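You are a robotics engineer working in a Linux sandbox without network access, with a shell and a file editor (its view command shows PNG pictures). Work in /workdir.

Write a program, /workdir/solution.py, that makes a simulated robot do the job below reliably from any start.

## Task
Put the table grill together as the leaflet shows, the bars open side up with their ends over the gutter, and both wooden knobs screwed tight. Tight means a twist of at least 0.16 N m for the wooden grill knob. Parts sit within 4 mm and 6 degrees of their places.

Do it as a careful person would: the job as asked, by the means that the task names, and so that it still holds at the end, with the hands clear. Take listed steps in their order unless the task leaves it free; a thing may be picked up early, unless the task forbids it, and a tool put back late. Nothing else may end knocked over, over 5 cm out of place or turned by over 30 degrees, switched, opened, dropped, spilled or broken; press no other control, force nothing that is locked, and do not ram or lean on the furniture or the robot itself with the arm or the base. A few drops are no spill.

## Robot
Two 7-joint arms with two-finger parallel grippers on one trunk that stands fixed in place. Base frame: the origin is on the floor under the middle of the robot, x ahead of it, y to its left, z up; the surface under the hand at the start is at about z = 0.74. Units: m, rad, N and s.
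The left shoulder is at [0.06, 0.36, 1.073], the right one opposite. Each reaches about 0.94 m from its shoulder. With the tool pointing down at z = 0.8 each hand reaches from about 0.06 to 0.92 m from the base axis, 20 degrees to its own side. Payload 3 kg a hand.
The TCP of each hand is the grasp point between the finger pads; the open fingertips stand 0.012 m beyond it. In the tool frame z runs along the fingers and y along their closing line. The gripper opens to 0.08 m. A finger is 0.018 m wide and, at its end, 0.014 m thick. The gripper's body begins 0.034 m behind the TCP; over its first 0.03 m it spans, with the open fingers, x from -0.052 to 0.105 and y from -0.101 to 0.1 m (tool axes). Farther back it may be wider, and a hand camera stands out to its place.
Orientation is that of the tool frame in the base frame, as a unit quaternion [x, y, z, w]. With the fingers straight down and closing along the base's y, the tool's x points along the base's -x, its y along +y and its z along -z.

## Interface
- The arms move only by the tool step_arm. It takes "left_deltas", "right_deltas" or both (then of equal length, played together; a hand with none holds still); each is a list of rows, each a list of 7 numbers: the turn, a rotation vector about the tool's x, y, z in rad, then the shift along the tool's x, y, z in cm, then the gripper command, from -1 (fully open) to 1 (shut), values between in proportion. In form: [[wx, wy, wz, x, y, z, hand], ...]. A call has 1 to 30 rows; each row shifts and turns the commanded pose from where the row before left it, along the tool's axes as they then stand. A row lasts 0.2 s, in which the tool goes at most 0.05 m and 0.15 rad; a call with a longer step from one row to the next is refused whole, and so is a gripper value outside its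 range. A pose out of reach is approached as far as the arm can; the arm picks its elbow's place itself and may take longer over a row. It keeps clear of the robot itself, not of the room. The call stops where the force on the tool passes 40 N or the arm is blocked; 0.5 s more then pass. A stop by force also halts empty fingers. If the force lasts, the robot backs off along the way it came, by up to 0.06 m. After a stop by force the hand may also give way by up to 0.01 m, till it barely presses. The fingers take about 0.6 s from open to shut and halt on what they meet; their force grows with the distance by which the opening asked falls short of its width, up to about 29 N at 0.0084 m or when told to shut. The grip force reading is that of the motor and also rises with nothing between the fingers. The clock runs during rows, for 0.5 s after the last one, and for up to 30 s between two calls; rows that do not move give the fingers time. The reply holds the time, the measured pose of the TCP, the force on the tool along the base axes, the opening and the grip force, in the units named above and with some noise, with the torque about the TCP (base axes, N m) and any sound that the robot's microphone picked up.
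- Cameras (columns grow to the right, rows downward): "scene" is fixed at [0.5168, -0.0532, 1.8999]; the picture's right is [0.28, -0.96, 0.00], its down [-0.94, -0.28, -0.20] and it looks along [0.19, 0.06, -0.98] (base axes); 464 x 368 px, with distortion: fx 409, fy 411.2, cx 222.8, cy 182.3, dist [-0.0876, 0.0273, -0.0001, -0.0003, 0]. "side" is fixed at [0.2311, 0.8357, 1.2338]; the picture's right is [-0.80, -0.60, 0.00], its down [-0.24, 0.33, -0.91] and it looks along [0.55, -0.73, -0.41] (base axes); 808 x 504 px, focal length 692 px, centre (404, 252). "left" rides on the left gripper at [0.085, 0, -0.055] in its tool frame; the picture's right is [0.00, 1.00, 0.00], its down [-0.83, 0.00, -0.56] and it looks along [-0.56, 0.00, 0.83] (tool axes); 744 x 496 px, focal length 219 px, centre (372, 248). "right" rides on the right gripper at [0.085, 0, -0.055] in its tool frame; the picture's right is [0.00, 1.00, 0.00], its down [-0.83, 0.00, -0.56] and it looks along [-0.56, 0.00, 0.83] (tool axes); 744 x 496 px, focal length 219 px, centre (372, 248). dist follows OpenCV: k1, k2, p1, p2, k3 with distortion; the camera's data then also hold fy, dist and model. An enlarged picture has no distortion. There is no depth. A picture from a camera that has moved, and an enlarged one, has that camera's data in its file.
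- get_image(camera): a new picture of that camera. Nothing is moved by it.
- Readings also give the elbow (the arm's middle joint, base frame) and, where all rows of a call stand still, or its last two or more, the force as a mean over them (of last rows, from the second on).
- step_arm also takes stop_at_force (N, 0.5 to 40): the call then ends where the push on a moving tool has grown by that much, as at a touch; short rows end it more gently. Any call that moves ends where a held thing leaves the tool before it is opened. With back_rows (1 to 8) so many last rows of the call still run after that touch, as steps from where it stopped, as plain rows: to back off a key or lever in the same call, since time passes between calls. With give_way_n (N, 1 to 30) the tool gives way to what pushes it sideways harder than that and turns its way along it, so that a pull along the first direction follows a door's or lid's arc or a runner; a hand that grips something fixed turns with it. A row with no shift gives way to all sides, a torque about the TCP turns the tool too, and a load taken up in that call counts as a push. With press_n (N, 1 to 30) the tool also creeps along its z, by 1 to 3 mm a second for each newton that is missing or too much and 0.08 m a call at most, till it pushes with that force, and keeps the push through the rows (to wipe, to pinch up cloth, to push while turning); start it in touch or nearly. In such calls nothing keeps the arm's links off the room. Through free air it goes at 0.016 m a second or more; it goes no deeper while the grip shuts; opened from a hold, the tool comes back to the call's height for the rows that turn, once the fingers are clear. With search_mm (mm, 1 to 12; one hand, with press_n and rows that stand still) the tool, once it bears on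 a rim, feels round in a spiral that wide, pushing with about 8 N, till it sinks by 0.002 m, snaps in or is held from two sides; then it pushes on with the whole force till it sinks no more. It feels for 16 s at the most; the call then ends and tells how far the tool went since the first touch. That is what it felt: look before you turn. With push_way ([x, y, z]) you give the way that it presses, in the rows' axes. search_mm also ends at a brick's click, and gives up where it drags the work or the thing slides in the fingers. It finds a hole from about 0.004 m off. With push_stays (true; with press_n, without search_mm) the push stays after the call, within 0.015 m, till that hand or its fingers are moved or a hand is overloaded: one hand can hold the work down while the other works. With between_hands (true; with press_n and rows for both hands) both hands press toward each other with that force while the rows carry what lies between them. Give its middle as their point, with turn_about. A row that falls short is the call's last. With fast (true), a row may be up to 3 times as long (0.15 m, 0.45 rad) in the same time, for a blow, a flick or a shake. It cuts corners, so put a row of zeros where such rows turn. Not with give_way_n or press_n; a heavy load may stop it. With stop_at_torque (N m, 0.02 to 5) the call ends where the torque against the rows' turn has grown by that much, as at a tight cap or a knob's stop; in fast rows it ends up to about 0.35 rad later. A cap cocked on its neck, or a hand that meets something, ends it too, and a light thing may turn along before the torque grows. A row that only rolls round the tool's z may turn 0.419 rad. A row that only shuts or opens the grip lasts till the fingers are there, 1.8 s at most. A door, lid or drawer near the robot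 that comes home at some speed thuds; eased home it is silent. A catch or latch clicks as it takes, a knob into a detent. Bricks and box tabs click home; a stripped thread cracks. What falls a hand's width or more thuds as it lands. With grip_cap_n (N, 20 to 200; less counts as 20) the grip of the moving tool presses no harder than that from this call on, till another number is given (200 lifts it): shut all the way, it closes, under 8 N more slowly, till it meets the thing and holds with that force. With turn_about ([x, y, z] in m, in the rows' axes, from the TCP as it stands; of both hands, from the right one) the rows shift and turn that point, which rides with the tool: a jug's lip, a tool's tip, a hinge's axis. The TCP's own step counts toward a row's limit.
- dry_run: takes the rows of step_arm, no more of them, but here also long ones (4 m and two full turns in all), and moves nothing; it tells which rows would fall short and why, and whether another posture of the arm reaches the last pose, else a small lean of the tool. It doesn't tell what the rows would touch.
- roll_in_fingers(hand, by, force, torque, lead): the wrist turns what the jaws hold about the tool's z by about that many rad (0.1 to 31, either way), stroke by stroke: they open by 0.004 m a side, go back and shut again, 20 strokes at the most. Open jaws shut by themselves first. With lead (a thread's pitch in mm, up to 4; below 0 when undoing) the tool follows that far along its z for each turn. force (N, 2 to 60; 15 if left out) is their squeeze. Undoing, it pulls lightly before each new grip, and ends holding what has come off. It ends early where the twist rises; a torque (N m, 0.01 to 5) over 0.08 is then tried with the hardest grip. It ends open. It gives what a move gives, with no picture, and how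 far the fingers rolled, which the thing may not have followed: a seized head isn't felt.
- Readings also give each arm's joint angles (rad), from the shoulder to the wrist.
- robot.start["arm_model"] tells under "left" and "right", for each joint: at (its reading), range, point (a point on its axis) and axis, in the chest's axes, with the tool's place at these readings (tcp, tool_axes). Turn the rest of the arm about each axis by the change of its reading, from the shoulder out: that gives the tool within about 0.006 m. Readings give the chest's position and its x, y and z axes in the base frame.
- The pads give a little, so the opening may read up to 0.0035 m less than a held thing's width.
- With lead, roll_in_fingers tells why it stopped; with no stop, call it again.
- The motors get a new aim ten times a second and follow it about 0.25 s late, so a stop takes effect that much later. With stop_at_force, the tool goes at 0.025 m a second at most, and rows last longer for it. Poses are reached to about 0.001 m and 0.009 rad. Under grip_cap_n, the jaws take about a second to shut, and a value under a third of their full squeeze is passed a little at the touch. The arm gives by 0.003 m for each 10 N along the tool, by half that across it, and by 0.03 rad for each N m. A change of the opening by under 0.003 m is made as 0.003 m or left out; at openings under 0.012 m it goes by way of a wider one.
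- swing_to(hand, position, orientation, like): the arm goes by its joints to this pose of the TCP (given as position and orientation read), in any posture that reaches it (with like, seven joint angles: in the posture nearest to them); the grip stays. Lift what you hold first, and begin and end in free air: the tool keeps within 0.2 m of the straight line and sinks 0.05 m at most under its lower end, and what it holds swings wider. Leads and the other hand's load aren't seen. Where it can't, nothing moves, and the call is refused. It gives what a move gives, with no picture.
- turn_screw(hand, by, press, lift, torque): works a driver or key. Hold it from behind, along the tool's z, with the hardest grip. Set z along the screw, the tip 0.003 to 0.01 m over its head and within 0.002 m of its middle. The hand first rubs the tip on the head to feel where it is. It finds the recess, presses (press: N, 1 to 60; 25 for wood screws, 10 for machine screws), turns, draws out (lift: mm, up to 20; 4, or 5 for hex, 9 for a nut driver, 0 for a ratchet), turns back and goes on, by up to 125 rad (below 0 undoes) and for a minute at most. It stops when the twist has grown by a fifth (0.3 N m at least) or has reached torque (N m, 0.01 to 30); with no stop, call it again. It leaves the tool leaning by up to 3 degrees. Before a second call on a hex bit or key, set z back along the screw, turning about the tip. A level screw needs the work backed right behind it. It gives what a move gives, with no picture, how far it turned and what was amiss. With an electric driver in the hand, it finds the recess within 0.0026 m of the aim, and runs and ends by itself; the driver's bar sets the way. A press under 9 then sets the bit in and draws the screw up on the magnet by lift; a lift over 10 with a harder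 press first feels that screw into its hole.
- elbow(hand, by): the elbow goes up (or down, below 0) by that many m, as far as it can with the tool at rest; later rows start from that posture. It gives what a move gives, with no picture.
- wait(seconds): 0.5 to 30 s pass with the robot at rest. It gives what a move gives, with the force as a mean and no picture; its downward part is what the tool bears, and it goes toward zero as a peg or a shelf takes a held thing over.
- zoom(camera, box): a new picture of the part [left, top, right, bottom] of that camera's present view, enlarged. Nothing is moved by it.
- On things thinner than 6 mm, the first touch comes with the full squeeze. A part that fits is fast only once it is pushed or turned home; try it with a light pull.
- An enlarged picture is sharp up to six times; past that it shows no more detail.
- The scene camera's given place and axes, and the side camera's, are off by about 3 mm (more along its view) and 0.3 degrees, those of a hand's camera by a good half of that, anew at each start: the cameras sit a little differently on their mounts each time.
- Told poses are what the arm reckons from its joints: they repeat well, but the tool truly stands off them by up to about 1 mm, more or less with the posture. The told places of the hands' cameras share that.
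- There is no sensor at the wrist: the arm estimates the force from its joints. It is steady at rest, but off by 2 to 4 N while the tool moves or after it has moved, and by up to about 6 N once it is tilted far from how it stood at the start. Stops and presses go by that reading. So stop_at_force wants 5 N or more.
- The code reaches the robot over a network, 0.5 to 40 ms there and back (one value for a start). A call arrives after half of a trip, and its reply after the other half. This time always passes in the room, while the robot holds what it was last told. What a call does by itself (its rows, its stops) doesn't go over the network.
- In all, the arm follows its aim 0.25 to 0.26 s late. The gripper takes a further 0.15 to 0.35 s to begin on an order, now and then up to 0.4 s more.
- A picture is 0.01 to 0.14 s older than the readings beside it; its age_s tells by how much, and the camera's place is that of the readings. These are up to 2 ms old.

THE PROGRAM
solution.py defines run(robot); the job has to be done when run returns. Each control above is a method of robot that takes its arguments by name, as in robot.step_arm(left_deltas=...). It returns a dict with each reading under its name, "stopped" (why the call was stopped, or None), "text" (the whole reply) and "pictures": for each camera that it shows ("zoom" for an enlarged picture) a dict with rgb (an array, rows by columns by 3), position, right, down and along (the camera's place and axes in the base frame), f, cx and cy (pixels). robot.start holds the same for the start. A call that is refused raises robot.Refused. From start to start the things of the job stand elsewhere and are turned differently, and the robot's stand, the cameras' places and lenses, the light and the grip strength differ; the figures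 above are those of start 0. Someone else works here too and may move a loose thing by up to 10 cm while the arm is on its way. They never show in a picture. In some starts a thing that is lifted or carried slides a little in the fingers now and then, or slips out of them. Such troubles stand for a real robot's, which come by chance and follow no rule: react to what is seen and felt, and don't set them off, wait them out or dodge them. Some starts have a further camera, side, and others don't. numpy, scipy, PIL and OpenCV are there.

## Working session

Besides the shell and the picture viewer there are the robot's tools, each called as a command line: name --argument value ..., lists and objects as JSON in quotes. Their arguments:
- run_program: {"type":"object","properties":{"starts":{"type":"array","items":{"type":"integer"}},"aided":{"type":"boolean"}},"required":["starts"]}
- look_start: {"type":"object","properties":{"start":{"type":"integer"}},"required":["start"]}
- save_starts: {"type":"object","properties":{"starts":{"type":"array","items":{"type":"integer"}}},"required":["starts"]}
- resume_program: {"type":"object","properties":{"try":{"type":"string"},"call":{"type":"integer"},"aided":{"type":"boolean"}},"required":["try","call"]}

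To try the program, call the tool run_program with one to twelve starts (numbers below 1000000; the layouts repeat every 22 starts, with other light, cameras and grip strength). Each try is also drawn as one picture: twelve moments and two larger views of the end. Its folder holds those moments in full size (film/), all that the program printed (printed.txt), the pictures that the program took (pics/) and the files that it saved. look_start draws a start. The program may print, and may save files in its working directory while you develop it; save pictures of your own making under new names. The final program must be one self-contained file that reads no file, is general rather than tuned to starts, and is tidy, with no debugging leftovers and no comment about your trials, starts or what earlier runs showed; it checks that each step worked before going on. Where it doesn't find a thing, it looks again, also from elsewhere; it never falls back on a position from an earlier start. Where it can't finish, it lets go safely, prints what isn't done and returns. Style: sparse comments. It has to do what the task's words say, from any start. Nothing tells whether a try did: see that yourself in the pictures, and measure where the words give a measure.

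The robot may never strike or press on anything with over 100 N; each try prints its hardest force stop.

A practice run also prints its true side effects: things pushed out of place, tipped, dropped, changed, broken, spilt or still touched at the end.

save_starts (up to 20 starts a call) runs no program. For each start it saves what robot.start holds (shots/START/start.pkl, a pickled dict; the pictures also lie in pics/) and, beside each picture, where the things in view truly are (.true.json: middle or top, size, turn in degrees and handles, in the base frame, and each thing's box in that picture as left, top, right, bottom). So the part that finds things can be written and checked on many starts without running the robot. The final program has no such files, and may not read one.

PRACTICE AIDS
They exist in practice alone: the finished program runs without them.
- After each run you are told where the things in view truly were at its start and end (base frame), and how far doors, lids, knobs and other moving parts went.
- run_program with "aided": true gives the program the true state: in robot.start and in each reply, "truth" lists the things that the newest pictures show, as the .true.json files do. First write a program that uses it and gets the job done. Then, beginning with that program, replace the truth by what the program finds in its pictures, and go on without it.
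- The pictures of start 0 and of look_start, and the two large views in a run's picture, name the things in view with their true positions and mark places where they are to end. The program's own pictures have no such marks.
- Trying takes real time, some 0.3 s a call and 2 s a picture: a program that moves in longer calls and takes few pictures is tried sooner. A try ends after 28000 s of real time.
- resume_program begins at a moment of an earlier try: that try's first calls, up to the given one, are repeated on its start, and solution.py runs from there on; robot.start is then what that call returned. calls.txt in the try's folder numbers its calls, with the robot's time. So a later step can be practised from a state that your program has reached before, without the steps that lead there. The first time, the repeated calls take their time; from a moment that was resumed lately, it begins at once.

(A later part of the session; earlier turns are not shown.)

```bash
cd /workdir && wc -l src/* solution.py && cat src/00_head.py src/05_dev.py src/30_robot.py
```

```text
    85 src/00_head.py
    63 src/05_dev.py
   212 src/10_shapes.py
   346 src/20_vision.py
   262 src/30_robot.py
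   140 src/40_bench.py
   366 src/50_plan.py
   438 src/60_job.py
  1912 solution.py
  3824 total
"""Assembles the table grill. Lengths are in mm, angles in degrees, poses are 4 x 4 matrices."""
import collections
import copy
import functools
import itertools

import cv2
import numpy as np
from numpy.lib.stride_tricks import sliding_window_view
from scipy.spatial import ConvexHull
from scipy.spatial.transform import Rotation

cv2.setNumThreads(1)
RANDOM = np.random.default_rng(0)
norm = np.linalg.norm
inv = np.linalg.inv
UP = np.array([0., 0., 1.])
TABLE = 740
SWING_HEIGHT = TABLE + 270
TWIST, PITCH = .28, 1.25


# ---------------------------------------------------------------- poses

def pose(place=(0, 0, 0), axes=np.eye(3)):
    T = np.eye(4)
    T[:3, :3], T[:3, 3] = axes, place
    return T


def shift(x=0, y=0, z=0):
    return pose((x, y, z))


def raised(T, height):
    return shift(z=height) @ T


def turn(axis, degrees):
    i, j = {'x': (1, 2), 'y': (2, 0), 'z': (0, 1)}[axis]
    c, s = np.cos(np.radians(degrees)), np.sin(np.radians(degrees))
    T = np.eye(4)
    T[i, i], T[i, j], T[j, i], T[j, j] = c, -s, s, c
    return T


def apply(T, points):
    return points @ T[:3, :3].T + T[:3, 3]


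def nudged(T, step):
    """T shifted and turned (in rad) about its own origin, along the base axes."""
    return pose(T[:3, 3] + step[:3], Rotation.from_rotvec(step[3:]).as_matrix() @ T[:3, :3])


def step_between(A, B):
    return np.r_[B[:3, 3] - A[:3, 3], Rotation.from_matrix(B[:3, :3] @ A[:3, :3].T).as_rotvec()]


def gap(A, B):
    step = step_between(A, B)
    return norm(step[:3]), np.degrees(norm(step[3:]))


def heading(direction):
    return np.degrees(np.arctan2(direction[1], direction[0]))


def wrap(degrees):
    return (degrees + 180) % 360 - 180


def unit(v):
    return v / np.maximum(norm(v, axis=-1, keepdims=True), 1e-9)


def spread(shifts, turns, axes=np.eye(3)):
    """Square root of a pose covariance, from deviations along and about the given axes."""
    root = np.zeros((6, 6))
    root[:3, :3], root[3:, 3:] = axes * shifts, axes * np.radians(turns)
    return root


def grid(low, high, step, z):
    return box(np.arange(low[0], high[0] + 1, step), np.arange(low[1], high[1] + 1, step), [z])


import time, pickle
np.set_printoptions(precision=1, suppress=True, linewidth=200)
class Dev:
    torques = []; truth = None; count = 0; guesses = []; t0 = time.process_time(); w0 = time.time(); quiet = False; now = 0; calls = 0
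    def log(self, *a):
        if not self.quiet:
            print('[%d %.0fs]' % (self.calls, self.now), *map(self.fmt, a), file=open('log.txt', 'a'))
    def fmt(self, x):
        if isinstance(x, (float, np.floating)) or isinstance(x, np.ndarray) and x.ndim == 0: return '%.2f' % x
        if isinstance(x, (list, tuple)): return '(' + ' '.join(map(self.fmt, x)) + ')'
        return str(x)
    def called(self, rig, control, arguments, reply):
        self.calls += 1
        self.now = reply.get('time_s', self.now)
        if reply.get('truth'):
            self.truth = reply['truth']
        extra = [l for l in reply['text'].split('\n') if l.strip() and not l.startswith(('left', 'right', 'chest', 'time', 'truth', 'stops so far'))]
        if control not in ('zoom', 'dry_run') and (extra or reply.get('stopped')):
            self.log('   !', control, (reply.get('stopped') or '').split(';')[0], '|', ' / '.join(e for e in extra if not e.startswith('stopped'))[:400])
    def guess(self, g):
        self.guesses.append(g)
    def true_things(self):
        KN = {'body': BODY, 'brick': BRICK, 'bearer': BEARER, 'gutter': GUTTER, 'bar': BAR, 'knob': KNOB}
        out = []
        for t in self.truth or []:
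            k = KN.get(t['name'].split()[-1])
            if not k: continue
            c = np.array(t['centre']) * 1000; y = t['yaw']
            if k is BODY: T = shift(c[0], c[1], 740) @ turn('z', y) @ shift(y=17.5)
            elif k is KNOB: T = shift(*c) @ (turn('z', y + 180) @ turn('y', 90 - t['tilt']) if t['tilt'] > 45 else turn('y', -90))
            else: T = shift(*c) @ turn('z', y + (90 if k in (BAR, BRICK) else 0))
            out.append(Thing(k, T))
        return out
    def err(self, t):
        c = [u for u in self.true_things() if u.kind is t.kind]
        if not c: return ''
        u = min(c, key=lambda u: norm(u.place - t.place)); d = t.T[:3, 0] @ u.T[:3, 0]
        return 'err%s %.0f' % (t.place - u.place, np.degrees(np.arccos(np.clip(d if t.kind in (BODY, KNOB) else abs(d), -1, 1))))
    def off(self, t):
        c = [norm(u.place - t.place) for u in self.true_things() if u.kind is t.kind]
        return bool(c) and min(c) > 4
    def say(self, t):
        return '%s %s yaw %.1f pitch %.1f roll %.1f m %.2f %s' % (t.kind.name, t.place, heading(t.T[:3, 0]), np.degrees(np.arcsin(t.T[2, 0])), np.degrees(np.arctan2(t.T[2, 1], t.T[2, 2])), t.match, self.err(t))
    def draw(self, view, things, others=()):
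        im = (255 * (view.rgb[..., ::-1] / 255.) ** .65).astype(np.uint8).copy()
        for k, t in enumerate(things):
            idx = view.visible(t, list(others) + list(things), most=1200)
            for a, b in view.project(apply(t.T, t.solid.points[idx])):
                cv2.circle(im, (int(a * 16), int(b * 16)), 12, [(0, 255, 0), (255, 255, 0), (0, 255, 255), (255, 0, 255)][k % 4], -1, cv2.LINE_AA, 4)
        return im
    def show(self, tag, views, things, others=()):
        if self.quiet: return
        t = time.process_time()
        ims = [self.draw(v, things, others) for v in views]
        ims = [cv2.resize(i, None, fx=496 / i.shape[0], fy=496 / i.shape[0]) for i in ims]
        name = '%03d_%s' % (self.calls, tag)
        cv2.imwrite('d' + name + '.jpg', np.hstack(ims), [1, 85])
        pickle.dump(dict(views=[dict(png=cv2.imencode('.png', v.rgb)[1], T=v.T, focal=v.focal, centre=v.centre, doubt=v.doubt, cam=v.camera.name, white=v.camera.white,
                                     hands=[(('arm',) if s is FOREARM else s.key, T) for s, T in v.hands]) for v in views],
                         things=[(t.kind.name, t.T) for t in things], others=[(t.kind.name, t.T) for t in others if t not in things], truth=self.truth), open('d' + name + '.pkl', 'wb'))
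DEV = Dev()


# ---------------------------------------------------------------- arms and cameras

class Trouble(Exception):
    """A step went wrong, so that the things have to be looked at anew."""


def tool_down(place, yaw=0, pitch=0):
    """At yaw 0 the hand's camera is toward the robot; pitch swings the fingertips away from it."""
    return shift(*place) @ turn('z', yaw) @ turn('y', 180 - pitch)


def rigid(place, axes):
    return pose(1000 * np.array(place), Rotation.from_matrix(axes).as_matrix())


def eased(count):
    return (1 - np.cos(np.arange(1, count + 1) * np.pi / count)) / 2


class Camera:
    def __init__(self, name, picture):
        self.name, self.lens = name, picture
        self.size = np.array(picture['rgb'].shape[1::-1])
        self.told = self.told_pose(picture)
        self.fix, self.white = np.eye(4), np.zeros(2, np.float32)

    @staticmethod
    def told_pose(picture):
        return rigid(picture['position'], np.c_[picture['right'], picture['down'], picture['along']])

    def pixels(self, T, points):
        lens, local = self.lens, apply(inv(T), points)
        local[:, 2] = np.maximum(local[:, 2], .2 * norm(local, axis=1))
        matrix = np.array([[lens['f'], 0, lens['cx']], [0, lens.get('fy', lens['f']), lens['cy']], [0, 0, 1]])
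        distortion = np.array(lens.get('dist', np.zeros(5)), float)
        return cv2.projectPoints(local, np.zeros(3), np.zeros(3), matrix, distortion)[0][:, 0]


class Arm:
    UPPER, FORE, WRIST_OFFSET, TOOL = 326.6, 392.8, 88, 207

    def __init__(self, name, start):
        model = start['arm_model'][name]
        chest = rigid(start['chest position'], np.transpose(start['chest axes']))
        self.name, self.side = name, 1 if name == 'left' else -1
        self.shoulder = apply(chest, 1000 * np.array(model['point'][1]))
        self.rolls = np.sort(self.side * np.degrees(model['range'][6]))
        self.camera = Camera(name, start['pictures'][name])
        self.opening, self.parked, self.load, self.in_hand, self.grasp = 80, False, None, None, None
        self.read(start)
        self.mount = inv(self.T) @ self.camera.told

    def read(self, reply):
        def reading(key):
            return np.array(reply[f'{self.name}_{key}'])
        self.width, self.squeeze = 1000 * reading('grip_width'), reading('finger_force')
        self.force, self.elbow = reading('contact_force'), 1000 * reading('elbow')
        self.joints = np.degrees(reading('joint angles'))  # DEV
        self.roll = self.side * np.degrees(reading('joint angles')[6])
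        self.stand(pose(1000 * reading('position'), Rotation.from_quat(reading('orientation')).as_matrix()))

    def stand(self, T):
        self.T = T
        if self.load:
            self.load.T = T @ self.in_hand

    def holds(self, grasp):
        return self.opening == 0 and max(.6, grasp.width - 4) < self.width < grasp.width + 2.5

    def take(self, thing, grasp):
        """The jaws centre and square what they shut on; for the rest it stays as it was seen."""
        slack = step_between(inv(grasp.T), inv(self.T) @ thing.T) * (1, 0, 1, 0, 1, 0)
        self.load, self.in_hand, self.grasp = thing, nudged(inv(grasp.T), slack), grasp

    def overhead(self, T):
        """A pose over that one from which the arm can swing freely."""
        out = (T[:3, 3] - self.shoulder) * (1, 1, 0)
        place = self.shoulder + unit(out) * min(norm(out), 720)
        return pose((*place[:2], max(T[2, 3], SWING_HEIGHT)), T[:3, :3])

    def posture(self, T):
        """With the elbow up: the reach to spare, the forearm's twist and the tool's roll."""
        z = T[:3, 2]
        forearm = unit((T[:3, 3] - self.shoulder) * (1, 1, 0))
        for _ in range(4):
            out = unit(forearm - (forearm @ z) * z)
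            arm = T[:3, 3] - self.TOOL * z - self.WRIST_OFFSET * out - self.shoulder
            length, level = norm(arm), unit(arm * (1, 1, 0))
            corner = np.arccos(min(1, (self.FORE ** 2 + length ** 2 - self.UPPER ** 2) / (2 * self.FORE * length)))
            dip = corner + .21 - np.arcsin(arm[2] / length)
            forearm = level * np.cos(dip) - UP * np.sin(dip)
        under = -level * np.sin(dip) - UP * np.cos(dip)
        twist = np.degrees(np.arctan2(z @ np.cross(forearm, under), z @ under))
        roll = np.degrees(np.arctan2(-out @ T[:3, 1], -out @ T[:3, 0]))
        return self.UPPER + self.FORE - length, twist, self.rolls.mean() + wrap(roll - self.rolls.mean())

    def strain(self, T):
        """How awkward that pose is; infinite where the arm cannot take it."""
        spare, twist, roll = self.posture(T)
        room = min(roll - self.rolls[0], self.rolls[1] - roll)
        if spare < 6 or abs(twist) > 125 or room < 8:
            return np.inf
        return max(0, 25 - spare) / 10 + max(0, abs(twist) - 70) / 30 + max(0, 30 - room) / 15 + abs(roll) / 120

    def line(self, start, goal, speed=45):
        """Poses, one for each row, that turn the way round on which the wrist keeps off its stop."""
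        quaternion = Rotation.from_matrix(goal[:3, :3] @ start[:3, :3].T).as_quat()
        swing = heading(goal[:3, 3] - self.shoulder) - heading(start[:3, 3] - self.shoulder)
        roll = self.posture(start)[2]
        natural = swing + self.posture(goal)[2] - (self.roll + wrap(roll - self.roll) if start is self.T else roll)
        yaw = wrap(2 * np.degrees(np.arctan2(quaternion[2], quaternion[3])))
        if abs(yaw) > 30:
            yaw = natural + wrap(yaw - natural)
        step = step_between(start, pose(goal[:3, 3], (turn('z', -yaw) @ goal)[:3, :3]))
        rows = max(norm(step[:3]) / speed, (norm(step[3:]) + np.radians(abs(yaw))) / .145)
        path = []
        for s in eased(int(np.ceil(1.58 * rows)) or 1):
            T = nudged(start, s * step)
            path.append(pose(T[:3, 3], (turn('z', s * yaw) @ T)[:3, :3]))
        return path

    def through(self, goals, speed=45):
        return [T for start, goal in zip([self.T] + goals, goals) for T in self.line(start, goal, speed)]

    def rows(self, path):
        rows = []
        for A, B in zip([self.T] + path, path):
            step = inv(A) @ B
            turned = Rotation.from_matrix(step[:3, :3]).as_rotvec()
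            rows.append(np.r_[turned, step[:3, 3] / 10, 1 - self.opening / 40].tolist())
        return rows

    def solids(self, camera):
        opening = 2 * round(self.width / 2)
        if camera is self.camera:
            return [(hand_solid(opening, False), self.T)]
        along = unit(apply(self.T, np.array([0, 0, -self.TOOL])) - self.elbow)
        across = unit(np.cross(UP, along))
        return [(hand_solid(opening), self.T), (FOREARM, pose(self.elbow, np.c_[across, np.cross(along, across), along]))]


class Rig:
    def __init__(self, robot):
        self.robot = robot
        self.arms = self.left, self.right = Arm('left', robot.start), Arm('right', robot.start)
        self.scene = Camera('scene', robot.start['pictures']['scene'])

    def other(self, arm):
        return self.right if arm is self.left else self.left

    def call(self, control, **arguments):
        try:
            reply = getattr(self.robot, control)(**arguments)
        except self.robot.Refused as refusal:
            raise Trouble(f'{control} was refused: {refusal}')
        if 'left_position' in reply:
            for arm in self.arms:
                arm.read(reply)
        DEV.called(self, control, arguments, reply)  # DEV
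        return reply

    def play(self, paths, **options):
        """Takes the hands along their paths together; tells why they were stopped, if they were."""
        count = max(map(len, paths.values()))
        paths = {arm: path + path[-1:] * (count - len(path)) for arm, path in paths.items()}
        for first in range(0, count, 30):
            rows = {f'{arm.name}_deltas': arm.rows(path[first:first + 30]) for arm, path in paths.items()}
            reply = self.call('step_arm', **rows, **options)
            if reply['stopped']:
                return reply['stopped']

    def reaches(self, arm, goals):
        path = arm.through(goals)
        rows = arm.rows(path[::-(len(path) // 30 + 1)][::-1])
        reply = self.call('dry_run', **{f'{arm.name}_deltas': rows})
        if 'fall short' in reply['text']: DEV.log('   dry', reply['text'][-400:], arm.joints)  # DEV
        return 'fall short' not in reply['text']

    def swing(self, arm, T):
        """Goes by the joints, which puts the elbow up and unwinds the wrist; does nothing where that is refused."""
        _, twist, roll = arm.posture(T)
        like = (-arm.side * heading(T[:3, 3] - arm.shoulder), 10, 0, 110, -arm.side * twist, 60, arm.side * roll)
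        try:
            reply = self.call('swing_to', hand=arm.name, position=(T[:3, 3] / 1000).tolist(), like=np.radians(like).tolist(),
                              orientation=Rotation.from_matrix(T[:3, :3]).as_quat().tolist())
        except Trouble as trouble:
            DEV.log('   swing', trouble)  # DEV
            return
        DEV.log('   swung', arm.name, gap(arm.T, T), arm.joints)  # DEV
        if reply['stopped']:
            raise Trouble(reply['stopped'])

    def move(self, ways, speed=45, within=6):
        """Takes each hand through its poses in free air, and corrects it till it is that near the last."""
        paths = {arm: arm.through(goals, speed) + goals[-1:] for arm, goals in ways.items()}
        for _ in range(3):
            stopped = self.play(paths)
            if stopped:
                raise Trouble(stopped)
            misses = {arm: np.hypot(*np.multiply(gap(arm.T, goals[-1]), (1, 1.5))) for arm, goals in ways.items()}
            paths = {arm: arm.through(ways[arm][-1:]) + ways[arm][-1:] for arm in ways if misses[arm] > within}
            if not paths or max(misses.values()) > 30:
                break
        for arm in paths: misses[arm] > 6 and DEV.log('   missed', arm.name, step_between(ways[arm][-1], arm.T) * (1, 1, 1, 57, 57, 57), ways[arm][-1][:3].T.ravel(), arm.posture(ways[arm][-1]), arm.force, arm.joints, arm.elbow, self.call('dry_run', **{arm.name + '_deltas': arm.rows(ways[arm][-1:])})['text'][-300:])  # DEV
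        if max(misses.values()) > 6:
            raise Trouble('a hand did not get to its place')

    def feel(self, arm, goal, force=6, speed=1.5):
        """A slow straight move that ends at a touch; tells how far it fell short."""
        step = step_between(arm.T, goal)
        count = int(max(norm(step[:3]) / speed, norm(step[3:]) / .02)) + 1
        self.play({arm: [nudged(arm.T, step * (k + 1) / count) for k in range(count)]}, stop_at_force=force)
        return (goal[:3, 3] - arm.T[:3, 3]) @ unit(step[:3])

    def grip(self, openings):
        for arm, opening in openings.items():
            arm.opening = opening
        self.play({arm: [arm.T] for arm in openings})

    def zoom(self, camera, low, high):
        size = np.clip((high - low) / camera.size, 1 / 6, .999).max() * camera.size
        low = np.clip((low + high - size) / 2, 0, camera.size - size)
        picture = self.call('zoom', camera=camera.name, box=[*map(int, low), *map(int, low + size)])['pictures']['zoom']
        told = camera.told_pose(picture)
        for arm in self.arms:
            if arm.camera is camera:
                arm.stand(told @ inv(arm.mount))
        doubt = spread(.7, .08) if camera is self.scene else spread(.4, .1)
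        return View(picture['rgb'], told @ camera.fix, picture['f'], np.array([picture['cx'], picture['cy']]) - .5,
                    doubt, camera, [solid for arm in self.arms for solid in arm.solids(camera)])

    def look(self, arm, points, border=10):
        """An enlarged view of those points from that hand, or from the scene camera if there is none."""
        camera = arm.camera if arm else self.scene
        pixels = camera.pixels((arm.T @ arm.mount if arm else camera.told) @ camera.fix, points)
        pixels = np.clip(pixels, 0, camera.size)
        return self.zoom(camera, pixels.min(0) - border, pixels.max(0) + border)

    def mosaic(self, low, high, focal=1150):
        """The scene camera's view of that part of the table, put together from enlargements."""
        camera = self.scene
        pixels = camera.pixels(camera.told, grid(low, high, 20, TABLE + 20))
        pixels = pixels[((pixels > 0) & (pixels < camera.size)).all(1)]
        size = np.floor(camera.size * min(1, camera.lens['f'] / focal))
        counts = np.ceil((np.ptp(pixels, axis=0) - 6) / (size - 6)).astype(int)
        corners = pixels.min(0) + np.array(list(np.ndindex(*counts))) * (size - 6)
        return stitch([self.zoom(camera, corner, corner + size) for corner in corners
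                       if ((pixels > corner + 3) & (pixels < corner + size - 3)).all(1).sum() > 8])

    def calibrate(self, arm):
        """Finds how the camera truly sits on the hand, from its view of the open fingers."""
        pads = Thing(FingerPads(), arm.T)
        view = self.look(arm, apply(arm.T, pads.solid.points), 18)
        view.T, view.hands, pads.T = arm.mount, [], np.eye(4)
        grope(pads, [view], spread(2, 0))
        view.T, view.doubt, pads.T = inv(pads.T) @ view.T, spread(2, .17), np.eye(4)
        fit({pads: spread(0, 0)}, [view])
        if pads.match > .4:
            arm.camera.fix = inv(arm.mount) @ view.T
        DEV.log('pads', arm.name, pads.match, arm.camera.fix[:3, 3])  # DEV
```

```bash
cd /workdir && cat src/60_job.py
```

```text
# ---------------------------------------------------------------- the job

class Job:
    def __init__(self, robot):
        self.rig = Rig(robot)
        self.body = self.room = self.ground = None
        self.parts, self.failed = [], []
        self.filled, self.tight = {}, set()

    @property
    def things(self):
        held = [arm.load for arm in self.rig.arms]
        return [thing for thing in [self.body] + self.parts if thing and thing not in held]

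    @property
    def loose(self):
        return [part for part in self.things[1:] if part not in self.filled.values()]

    @property
    def ceiling(self):
        return max([TABLE + 88] + [apply(thing.T, thing.solid.corners)[:, 2].max() for thing in self.things])

    @property
    def carrier(self):
        return next((arm for arm in self.rig.arms if arm.load), None)

    # Moving about

    def aloft(self, arm, T):
        """That pose, raised till hand and load clear all that stands on the table."""
        low = bottom(hand_solid(80), T) - 8
        if arm.load:
            low = min(low, bottom(arm.load.solid, T @ arm.in_hand))
        return raised(T, max(0, self.ceiling + 12 - low))

    def travel(self, arm, goal):
        """Goes over everything to the goal: straight where the arm can follow, else by its joints and higher."""
        way = [self.aloft(arm, arm.T), self.aloft(arm, goal), goal]
        if not arm.parked and self.rig.reaches(arm, way):
            return self.rig.move({arm: way}, 35 if arm.load else 45)
        self.rise(arm)
        self.rig.swing(arm, arm.overhead(goal))
        self.rig.move({arm: way[1:]})

    def rise(self, arm):
        if arm.T[2, 3] < SWING_HEIGHT - 20:
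            self.rig.play({arm: arm.through([self.aloft(arm, arm.T), arm.overhead(arm.T)])})
        arm.parked = False

    def park(self, arm):
        """Takes the hand to where its camera overlooks the grill; with a load, aside but still over the table."""
        if arm.load:
            self.travel(arm, self.aloft(arm, pose((700, 400 * arm.side, TABLE), arm.T[:3, :3])))
        elif not arm.parked:
            goal = tool_down((360, 420 * arm.side, TABLE + 280), -45 * arm.side, 30)
            self.rise(arm)
            self.rig.swing(arm, goal)
            self.rig.move({arm: [goal]})
            arm.parked = True

    def withdraw(self):
        """Takes the hands back and up from whatever they were at."""
        rig = self.rig
        rig.play({arm: [arm.T] for arm in rig.arms})
        for arm in rig.arms:
            if arm.load and not arm.holds(arm.grasp):
                arm.load = None
            if not arm.load and arm.opening == 0:
                rig.grip({arm: min(80, 2 * round(arm.width / 2) + 8)})
            if not arm.load and not arm.parked:
                rig.play({arm: arm.through([arm.T @ shift(z=-45)], 15)})
        rig.play({arm: arm.through([self.aloft(arm, arm.T)], 15) for arm in rig.arms})

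    # Looking

    def survey(self):
        """Finds the body and, with both hands free, all the parts that are not in their places yet."""
        rig = self.rig
        for arm in sorted(rig.arms, key=lambda arm: -arm.side * arm.T[1, 3]):
            self.park(arm)
        if not self.body:
            for arm in rig.arms:
                rig.calibrate(arm)
        free = [arm for arm in rig.arms if not arm.load]
        scene = rig.mosaic(TABLE_LOW, TABLE_HIGH)
        afar = [rig.look(arm, grid((540, -280), (940, 240), 100, TABLE + 40)) for arm in free]
        views = []
        aside = 12 * (self.body is not None) * RANDOM.uniform(-2, 2)
        for x, y, z, pitch, near in ((750, 330, 280, -12, 80), (700, 165, 260, -8, -120)):
            for arm in free:
                self.travel(arm, tool_down((x - abs(aside), y * arm.side + aside, TABLE + z), 0, pitch))
                views.append(rig.look(arm, grid((540, near), (960, 600), 20, TABLE) * (1, arm.side, 1)))
        if self.body:
            self.fit_body([scene] + afar + views)
        if not self.body or self.body.match < BODY.merit:
            body = find_body(scene, afar + views, self.body, list(self.filled.values()))
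            if body.match < BODY.merit - .05:
                raise Trouble('the body is not in sight')
            self.body = self.body or body
            self.shift_body(body.T)
        DEV.log('survey', DEV.say(self.body))  # DEV
        if self.carrier:
            return
        for view in [scene] + views[-2:]:
            balance_white(view, self.things)
        known = [self.body, *self.filled.values()]
        self.parts = find_parts([scene] + views, known, self.loose)[1:]
        self.room = Room(scene, self.things)
        if self.ground is None:
            self.ground = ConvexHull(np.vstack([apply(t.T, t.solid.corners)[:, :2] for t in self.things])).equations
        DEV.log('  parts', [sum(p.kind is k for p in self.parts) for k in PARTS], *['\n      ' + DEV.say(p) for p in self.parts if p not in known and DEV.off(p)])  # DEV
        DEV.show('survey', [scene] + views, self.things)  # DEV

    def shift_body(self, T):
        for thing in self.filled.values():
            thing.T = T @ inv(self.body.T) @ thing.T
        self.body.T = T

    def fit_body(self, views):
        body = Thing(BODY, self.body.T)
        settle(body, views, self.parts, resting(1.5, .4, .5, .1), (1.5, 4), BODY.merit)
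        self.body.match = body.match
        if body.match > BODY.merit - .05:
            self.shift_body(body.T)

    def sight_body(self, lookers, points=OUTLINE):
        """Fits the body anew to views of those points of it, and gives the views."""
        views = [self.rig.look(looker, apply(self.body.T, points), 15) for looker in lookers]
        self.fit_body(views)
        DEV.log('  ', DEV.say(self.body))  # DEV
        if self.body.match < BODY.merit - .05:
            DEV.show('nobody', views, [self.body], self.parts)  # DEV
            raise Trouble('the body is not where it was')
        return views

    def sight_part(self, arm, thing, views):
        """Adds a view from that hand, and fits the thing and its neighbours to all the views."""
        views.append(self.rig.look(arm, apply(thing.T, thing.solid.corners), 30))
        settle(thing, views, self.things, resting(1.5, 5 if thing.kind is KNOB else 1, 1.5, 1.5), (1.4, 3), .45)
        near = [part for part in self.loose if clearance(thing.solid, thing.T, [part], 40) < 40]
        fit({part: resting(1.5, 3 if part.kind is KNOB else 1, 1.5, 1.5) for part in [thing] + near}, views, self.things)
        fit({thing: spread(0, 0)}, views[-1:], self.things, blurs=[.7])
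        DEV.log('  seen', DEV.say(thing))  # DEV
        if thing.match < thing.kind.merit - .2:
            DEV.show('gone', views, [thing], self.things)  # DEV
            raise Trouble(f'the {thing.kind.name} is not where it was')

    def sight_load(self, arm, views):
        """Finds how the load truly lies in the fingers."""
        load, axes = arm.load, arm.T[:3, :3]
        load.T = arm.T @ arm.in_hand
        settle(load, views, self.things, spread((2, .5, 1.5), (1.5, 2, .5), axes), (1.5, 3, 6), load.kind.merit - .08)
        DEV.log('  held', DEV.say(load), 'slid', step_between(arm.in_hand, inv(arm.T) @ load.T) * (1, 1, 1, 57, 57, 57))  # DEV
        DEV.show('held', views, [load, self.body], self.things)  # DEV
        if load.match < load.kind.merit - .2 or not arm.holds(arm.grasp):
            raise Trouble(f'the {load.kind.name} is not in the fingers as it should be')
        arm.in_hand = inv(arm.T) @ load.T

    # Handling

    def bring_body(self):
        """Slides the body with both hands to where all its places are in reach."""
        rig, body = self.rig, self.body
        goal = station(rig.arms, body, self.room, self.loose)
        if goal is body.T:
            return
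        way = body_way(body, goal, self.room, self.loose)
        grips = wall_grips(rig.arms, way, self.parts)
        DEV.log('body way', [(*map(int, T[:2, 3]), int(heading(T[:3, 0]))) for T in way], [g.T[:3, 3] for g in grips.values()])  # DEV
        if not grips:
            return
        for arm, grasp in grips.items():
            arm.opening = grasp.wide
            self.travel(arm, raised(body.T @ grasp.T, 60))
        self.sight_body([*rig.arms, None])
        rig.move({arm: [raised(body.T @ grasp.T, 22)] for arm, grasp in grips.items()}, within=1.2)
        for arm, grasp in grips.items():
            if rig.feel(arm, body.T @ grasp.T, 7, 3) > 4:
                raise Trouble('a finger met the body')
        rig.grip({arm: 0 for arm in rig.arms})
        if not all(arm.holds(grasp) for arm, grasp in grips.items()):
            raise Trouble('the body is not in the fingers')
        poses = sampled([body.T] + way[1:], 12, 4)
        held = {arm: inv(body.T) @ arm.T for arm in rig.arms}
        stopped = rig.play({arm: [T @ held[arm] for T in poses] for arm in rig.arms})
        DEV.log('slid', stopped, [(arm.width, arm.squeeze, arm.force, gap(arm.T, goal @ held[arm])) for arm in rig.arms])  # DEV
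        self.shift_body(min(poses, key=lambda T: sum(gap(arm.T, T @ held[arm])[0] for arm in rig.arms)))
        rig.grip({arm: grasp.wide for arm, grasp in grips.items()})
        rig.move({arm: [raised(arm.T, 60)] for arm in rig.arms})
        self.sight_body([*rig.arms, None])
        if stopped:
            raise Trouble('the body did not follow')

    def reach_round(self, arm, thing, grasp):
        """Brings the open fingers down round the thing, as the hand's camera shows it."""
        rig, views = self.rig, []

        def aim():
            _, T, opening = take_cost(arm, thing, grasp, self.things, self.ground)
            if T is None:
                self.failed.append((thing.place, thing.T @ grasp.T))
                raise Trouble(f'there is no room to take the {thing.kind.name} so')
            arm.opening = opening
            return T

        self.park(rig.other(arm))
        self.travel(arm, raised(aim(), 110))
        self.sight_part(arm, thing, views)
        rig.move({arm: [raised(aim(), 42)]})
        self.sight_part(arm, thing, views)
        DEV.show('pick', views, [thing], self.things)  # DEV
        T = aim()
        rig.move({arm: [raised(T, 32 if thing.kind is KNOB else 22)]}, within=1)
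        short = rig.feel(arm, T, 7, 2.5)
        DEV.log('  down', short, step_between(T, arm.T)[:3], arm.force, arm.width)  # DEV
        if short < 3:
            rig.grip({arm: 0})
            DEV.log('  shut', arm.width, arm.squeeze, arm.force)  # DEV
        if short >= 3 or not arm.holds(grasp):
            self.failed.append((thing.place, thing.T @ grasp.T))
            raise Trouble(f'the fingers did not get round the {thing.kind.name}')

    def pick(self, arm, thing, twin, grasp):
        thing.T = thing.T @ twin
        self.reach_round(arm, thing, grasp)
        thing.origin = thing.T
        arm.take(thing, grasp)
        self.rig.move({arm: [raised(arm.T, 30)]}, 15)

    def release(self, arm):
        arm.load = None
        self.rig.grip({arm: arm.grasp.release})
        self.rig.move({arm: [raised(arm.T, 60)]}, 20)

    def shove(self, arm, start, move):
        """Slides a part along the table under the shut fingertips."""
        rig, arm.opening = self.rig, 2
        self.park(rig.other(arm))
        self.travel(arm, raised(start, 25))
        if 3 < rig.feel(arm, raised(start, -9), 6, 1.5) < 15:
            pressed = raised(arm.T, -3)
            rig.play({arm: arm.through([pressed, shift(*move) @ pressed], 5)})
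            DEV.log('  shoved', move, arm.force)  # DEV
        rig.move({arm: [raised(arm.T, 40)]}, 15)

    def put_down(self, arm):
        """Sets the load down where it was taken, or else on a free part of the table."""
        T = resting_place(arm, self.things, self.room)
        self.park(self.rig.other(arm))
        self.travel(arm, raised(T, 30))
        short = self.rig.feel(arm, raised(T, -12), 5, 1.5)
        DEV.log('  put down', T[:3, 3], short)  # DEV
        self.release(arm)

    def pass_on(self, giver, twin, grasp):
        rig, taker, thing = self.rig, self.rig.other(giver), giver.load
        held, taken = inv(giver.in_hand), twin @ grasp.T
        cost, M = meeting({giver: held, taker: taken}, self.ceiling, self.body)
        if M is None:
            raise Trouble('the hands cannot meet')
        DEV.log('meeting', cost, M[:3, 3], [(a.name, (M @ T)[:3, 2], (M @ T)[:3, 0], a.posture(M @ T)) for a, T in ((giver, held), (taker, taken))])  # DEV
        taker.opening = grasp.wide
        self.park(taker)
        self.travel(giver, M @ held)
        self.travel(taker, M @ taken @ shift(z=-90))
        self.sight_load(giver, [rig.look(arm, apply(thing.T, thing.solid.corners), 25) for arm in (taker, giver)])
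        T = thing.T @ taken
        rig.move({taker: [T @ shift(z=-35)]}, within=1)
        short = rig.feel(taker, T, 7, 4)
        if short < 3:
            rig.grip({taker: 0})
        DEV.log('  in', short, step_between(T, taker.T)[:3], taker.force, giver.force, taker.width)  # DEV
        if short >= 3 or not taker.holds(grasp):
            raise Trouble('the hands did not meet')
        giver.load, thing.T = None, thing.T @ twin
        taker.take(thing, grasp)
        rig.grip({giver: giver.grasp.wide})
        rig.move({giver: [giver.T @ shift(z=-90)]}, 20)
        self.park(giver)

    def line_up(self, arm, slot):
        """Brings the load over its place as the cameras show both; gives the tool's pose for letting go."""
        rig = self.rig

        def aim():
            held = Grasp(inv(arm.in_hand), arm.grasp.width, 0, arm.grasp.gaps)
            T = give_cost(arm, slot, self.body, held, self.things)[1]
            if T is None:
                raise Trouble(f'the {slot.kind.name} cannot be put in as it is held')
            return T

        self.park(rig.other(arm))
        self.travel(arm, raised(aim(), 34))
        for _ in range(4):
            self.sight_load(arm, self.sight_body([arm, rig.other(arm), None], slot.surroundings))
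            T = aim()
            far, angle = gap(arm.T, raised(T, 34))
            rig.move({arm: [raised(T, 34)]}, within=.9)
            if far < 5 and angle < 3:
                return T
        raise Trouble(f'the {slot.kind.name} does not stay put in the fingers')

    def lower(self, arm, T, slot):
        """Lets the load down to T, hopping it round about where it meets something on the way."""
        rig, axes = self.rig, self.body.T[:3, :2]
        for offset in slot.hops:
            goal = shift(*axes @ offset) @ T
            if any(offset):
                up = raised(arm.T, 2.5)
                rig.play({arm: [up, pose((*goal[:2, 3], up[2, 3]), goal[:3, :3]), ]})
            short = rig.feel(arm, goal, 6, 1.5)
            DEV.log('  lowered', offset, short, step_between(goal, arm.T)[:3], arm.force)  # DEV
            if short < slot.slack:
                return True

    def put_in(self, arm, slot):
        rig, load, lookers = self.rig, arm.load, [arm, self.rig.other(arm)]
        for attempt in range(3):
            T = self.line_up(arm, slot)
            if attempt:
                T = shift(*self.body.T[:3, 0] * (-1) ** attempt * .8) @ T
            if self.lower(arm, T, slot):
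                self.sight_load(arm, self.sight_body(lookers, slot.surroundings))
                DEV.log('  before', slot.offside(load, self.body))  # DEV
                if slot.offside(load, self.body) < 3:
                    break
            rig.move({arm: [raised(T, 34)]}, 15)
        else:
            raise Trouble(f'the {slot.kind.name} does not go in')
        self.release(arm)
        load.T = self.body.T @ slot.nearest(load, self.body)
        load.T = raised(load.T, 8 * (slot.kind is KNOB))
        views = self.sight_body(lookers, slot.surroundings)
        settle(load, views, self.things, resting(1.5, 1, 1.5, 1.5), (1.5, 4), load.kind.merit - .08)
        DEV.log('  left', DEV.say(load), 'miss', slot.miss(load, self.body), (inv(self.body.T @ slot.T) @ load.T)[:3, 3])  # DEV
        DEV.show('left', views, [load, self.body], self.things)  # DEV
        if load.match < load.kind.merit - .22 or not slot.holds(load, self.body):
            raise Trouble(f'the {slot.kind.name} has not settled in its place')
        self.filled[slot] = load

    def tighten(self, slot):
        """Takes the knob on its stud from above and rolls it down till it is tight."""
        rig, knob = self.rig, self.filled.pop(slot)
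        upright = raised(self.body.T @ slot.T, knob.place[2] - (self.body.T @ slot.T)[2, 3])
        _, arm, knob.T = min(((arm.strain(upright @ twin @ AXIAL.T) - 2 * (not arm.parked), arm, upright @ twin)
                              for arm in rig.arms for twin in KNOB.twins), key=first)
        self.reach_round(arm, knob, AXIAL)
        rig.play({arm: [pose((*upright[:2, 3], arm.T[2, 3]), tool_down((0, 0, 0), heading(-arm.T[:3, 0]))[:3, :3])] * 2})
        for _ in range(5):
            reply = rig.call('roll_in_fingers', hand=arm.name, by=31, force=15, torque=TWIST, lead=PITCH)
            DEV.log('  rolled', step_between(upright @ AXIAL.T, arm.T)[:3], arm.force, arm.width)  # DEV
            if reply['stopped']:
                break
        for torque in DEV.torques: rig.call('roll_in_fingers', hand=arm.name, by=3, force=15, torque=torque, lead=PITCH)  # DEV
        rig.grip({arm: 50})
        rig.move({arm: [raised(arm.T, 60)]}, 20)
        knob.T = self.body.T @ slot.T
        settle(knob, self.sight_body([arm, rig.other(arm)], slot.surroundings), self.things, resting(1, 0, 2, 1.5), (1.5, 3), .4)
        DEV.log('  left', DEV.say(knob), 'miss', slot.miss(knob, self.body), (inv(self.body.T @ slot.T) @ knob.T)[:3, 3])  # DEV
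        if knob.match < KNOB.merit - .2 or slot.miss(knob, self.body)[0] > 3 or 'torque' not in (reply['stopped'] or ''):
            raise Trouble('the knob has not gone down tight')
        self.filled[slot] = knob
        self.tight.add(slot)

    # The steps

    def misgiving(self, thing, T):
        """How much speaks against taking the thing with the tool in that pose, for having failed there."""
        return sum(3 + 5 * np.exp(-np.hypot(*np.divide(gap(T, tool), (8, 15))) ** 2)
                   for place, tool in self.failed if norm(place - thing.place) < 7)

    def fetch(self, route):
        """Takes up a part for the route's slot; one that is hemmed in is slid into the open first."""
        for _ in range(3):
            parts = [part for part in self.loose if part.kind is route.kind]
            if not parts:
                raise Trouble(f'no {route.kind.name} is in sight')
            cost, take = route.best_take(parts)
            if not take or self.misgiving(take[1], LEVEL) > (1 if route.kind is BRICK else 5):
                shove = route.best_shove(parts, cost)
                if shove:
                    self.shove(*shove)
                    self.survey()
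                    continue
            if take:
                DEV.log('plan', cost, take[0].name, take[1].place, take[3].T[:3, 3], take[3].T[:3, 2])  # DEV
                return self.pick(*take)
            break
        raise Trouble(f'no {route.kind.name} can be taken')

    def fill(self, slot):
        DEV.log('== fill', slot.kind.name, slot.T[:3, 3])  # DEV
        route = Route(self, slot)
        for part in self.loose:
            if part.kind is slot.kind and slot.holds(part, self.body):
                self.filled[slot] = part
                return
        if not self.carrier:
            self.fetch(route)
        for passes in (2, 1):
            step = route.onward(self.carrier, self.carrier.grasp, passes)[1]
            if step:
                self.pass_on(self.carrier, *step)
        self.put_in(self.carrier, slot)

    def work(self):
        self.survey()
        for step in STEPS:
            slots = [slot for slot in step if slot not in (self.tight if slot.kind is KNOB else self.filled)]
            if slots and not self.carrier:
                self.bring_body()
            for slot in sorted(slots, key=lambda slot: apply(self.body.T, slot.T[:3, 3])[1]):
                if slot not in self.filled:
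                    self.fill(slot)
                if slot.kind is KNOB:
                    self.tighten(slot)
        for arm in self.rig.arms:
            self.park(arm)


def run(robot):
    job, setbacks = Job(robot), collections.Counter()
    while True:
        done = len(job.filled) + len(job.tight)
        try:
            if setbacks:
                job.withdraw()
            if job.carrier and setbacks[done] >= 2:
                job.put_down(job.carrier)
            return job.work()
        except Trouble as trouble:
            print(trouble)
            DEV.log('!!!!!!!! TROUBLE', trouble)  # DEV
            setbacks[len(job.filled) + len(job.tight)] += 1
            if max(setbacks.values()) > 5:
                return
```

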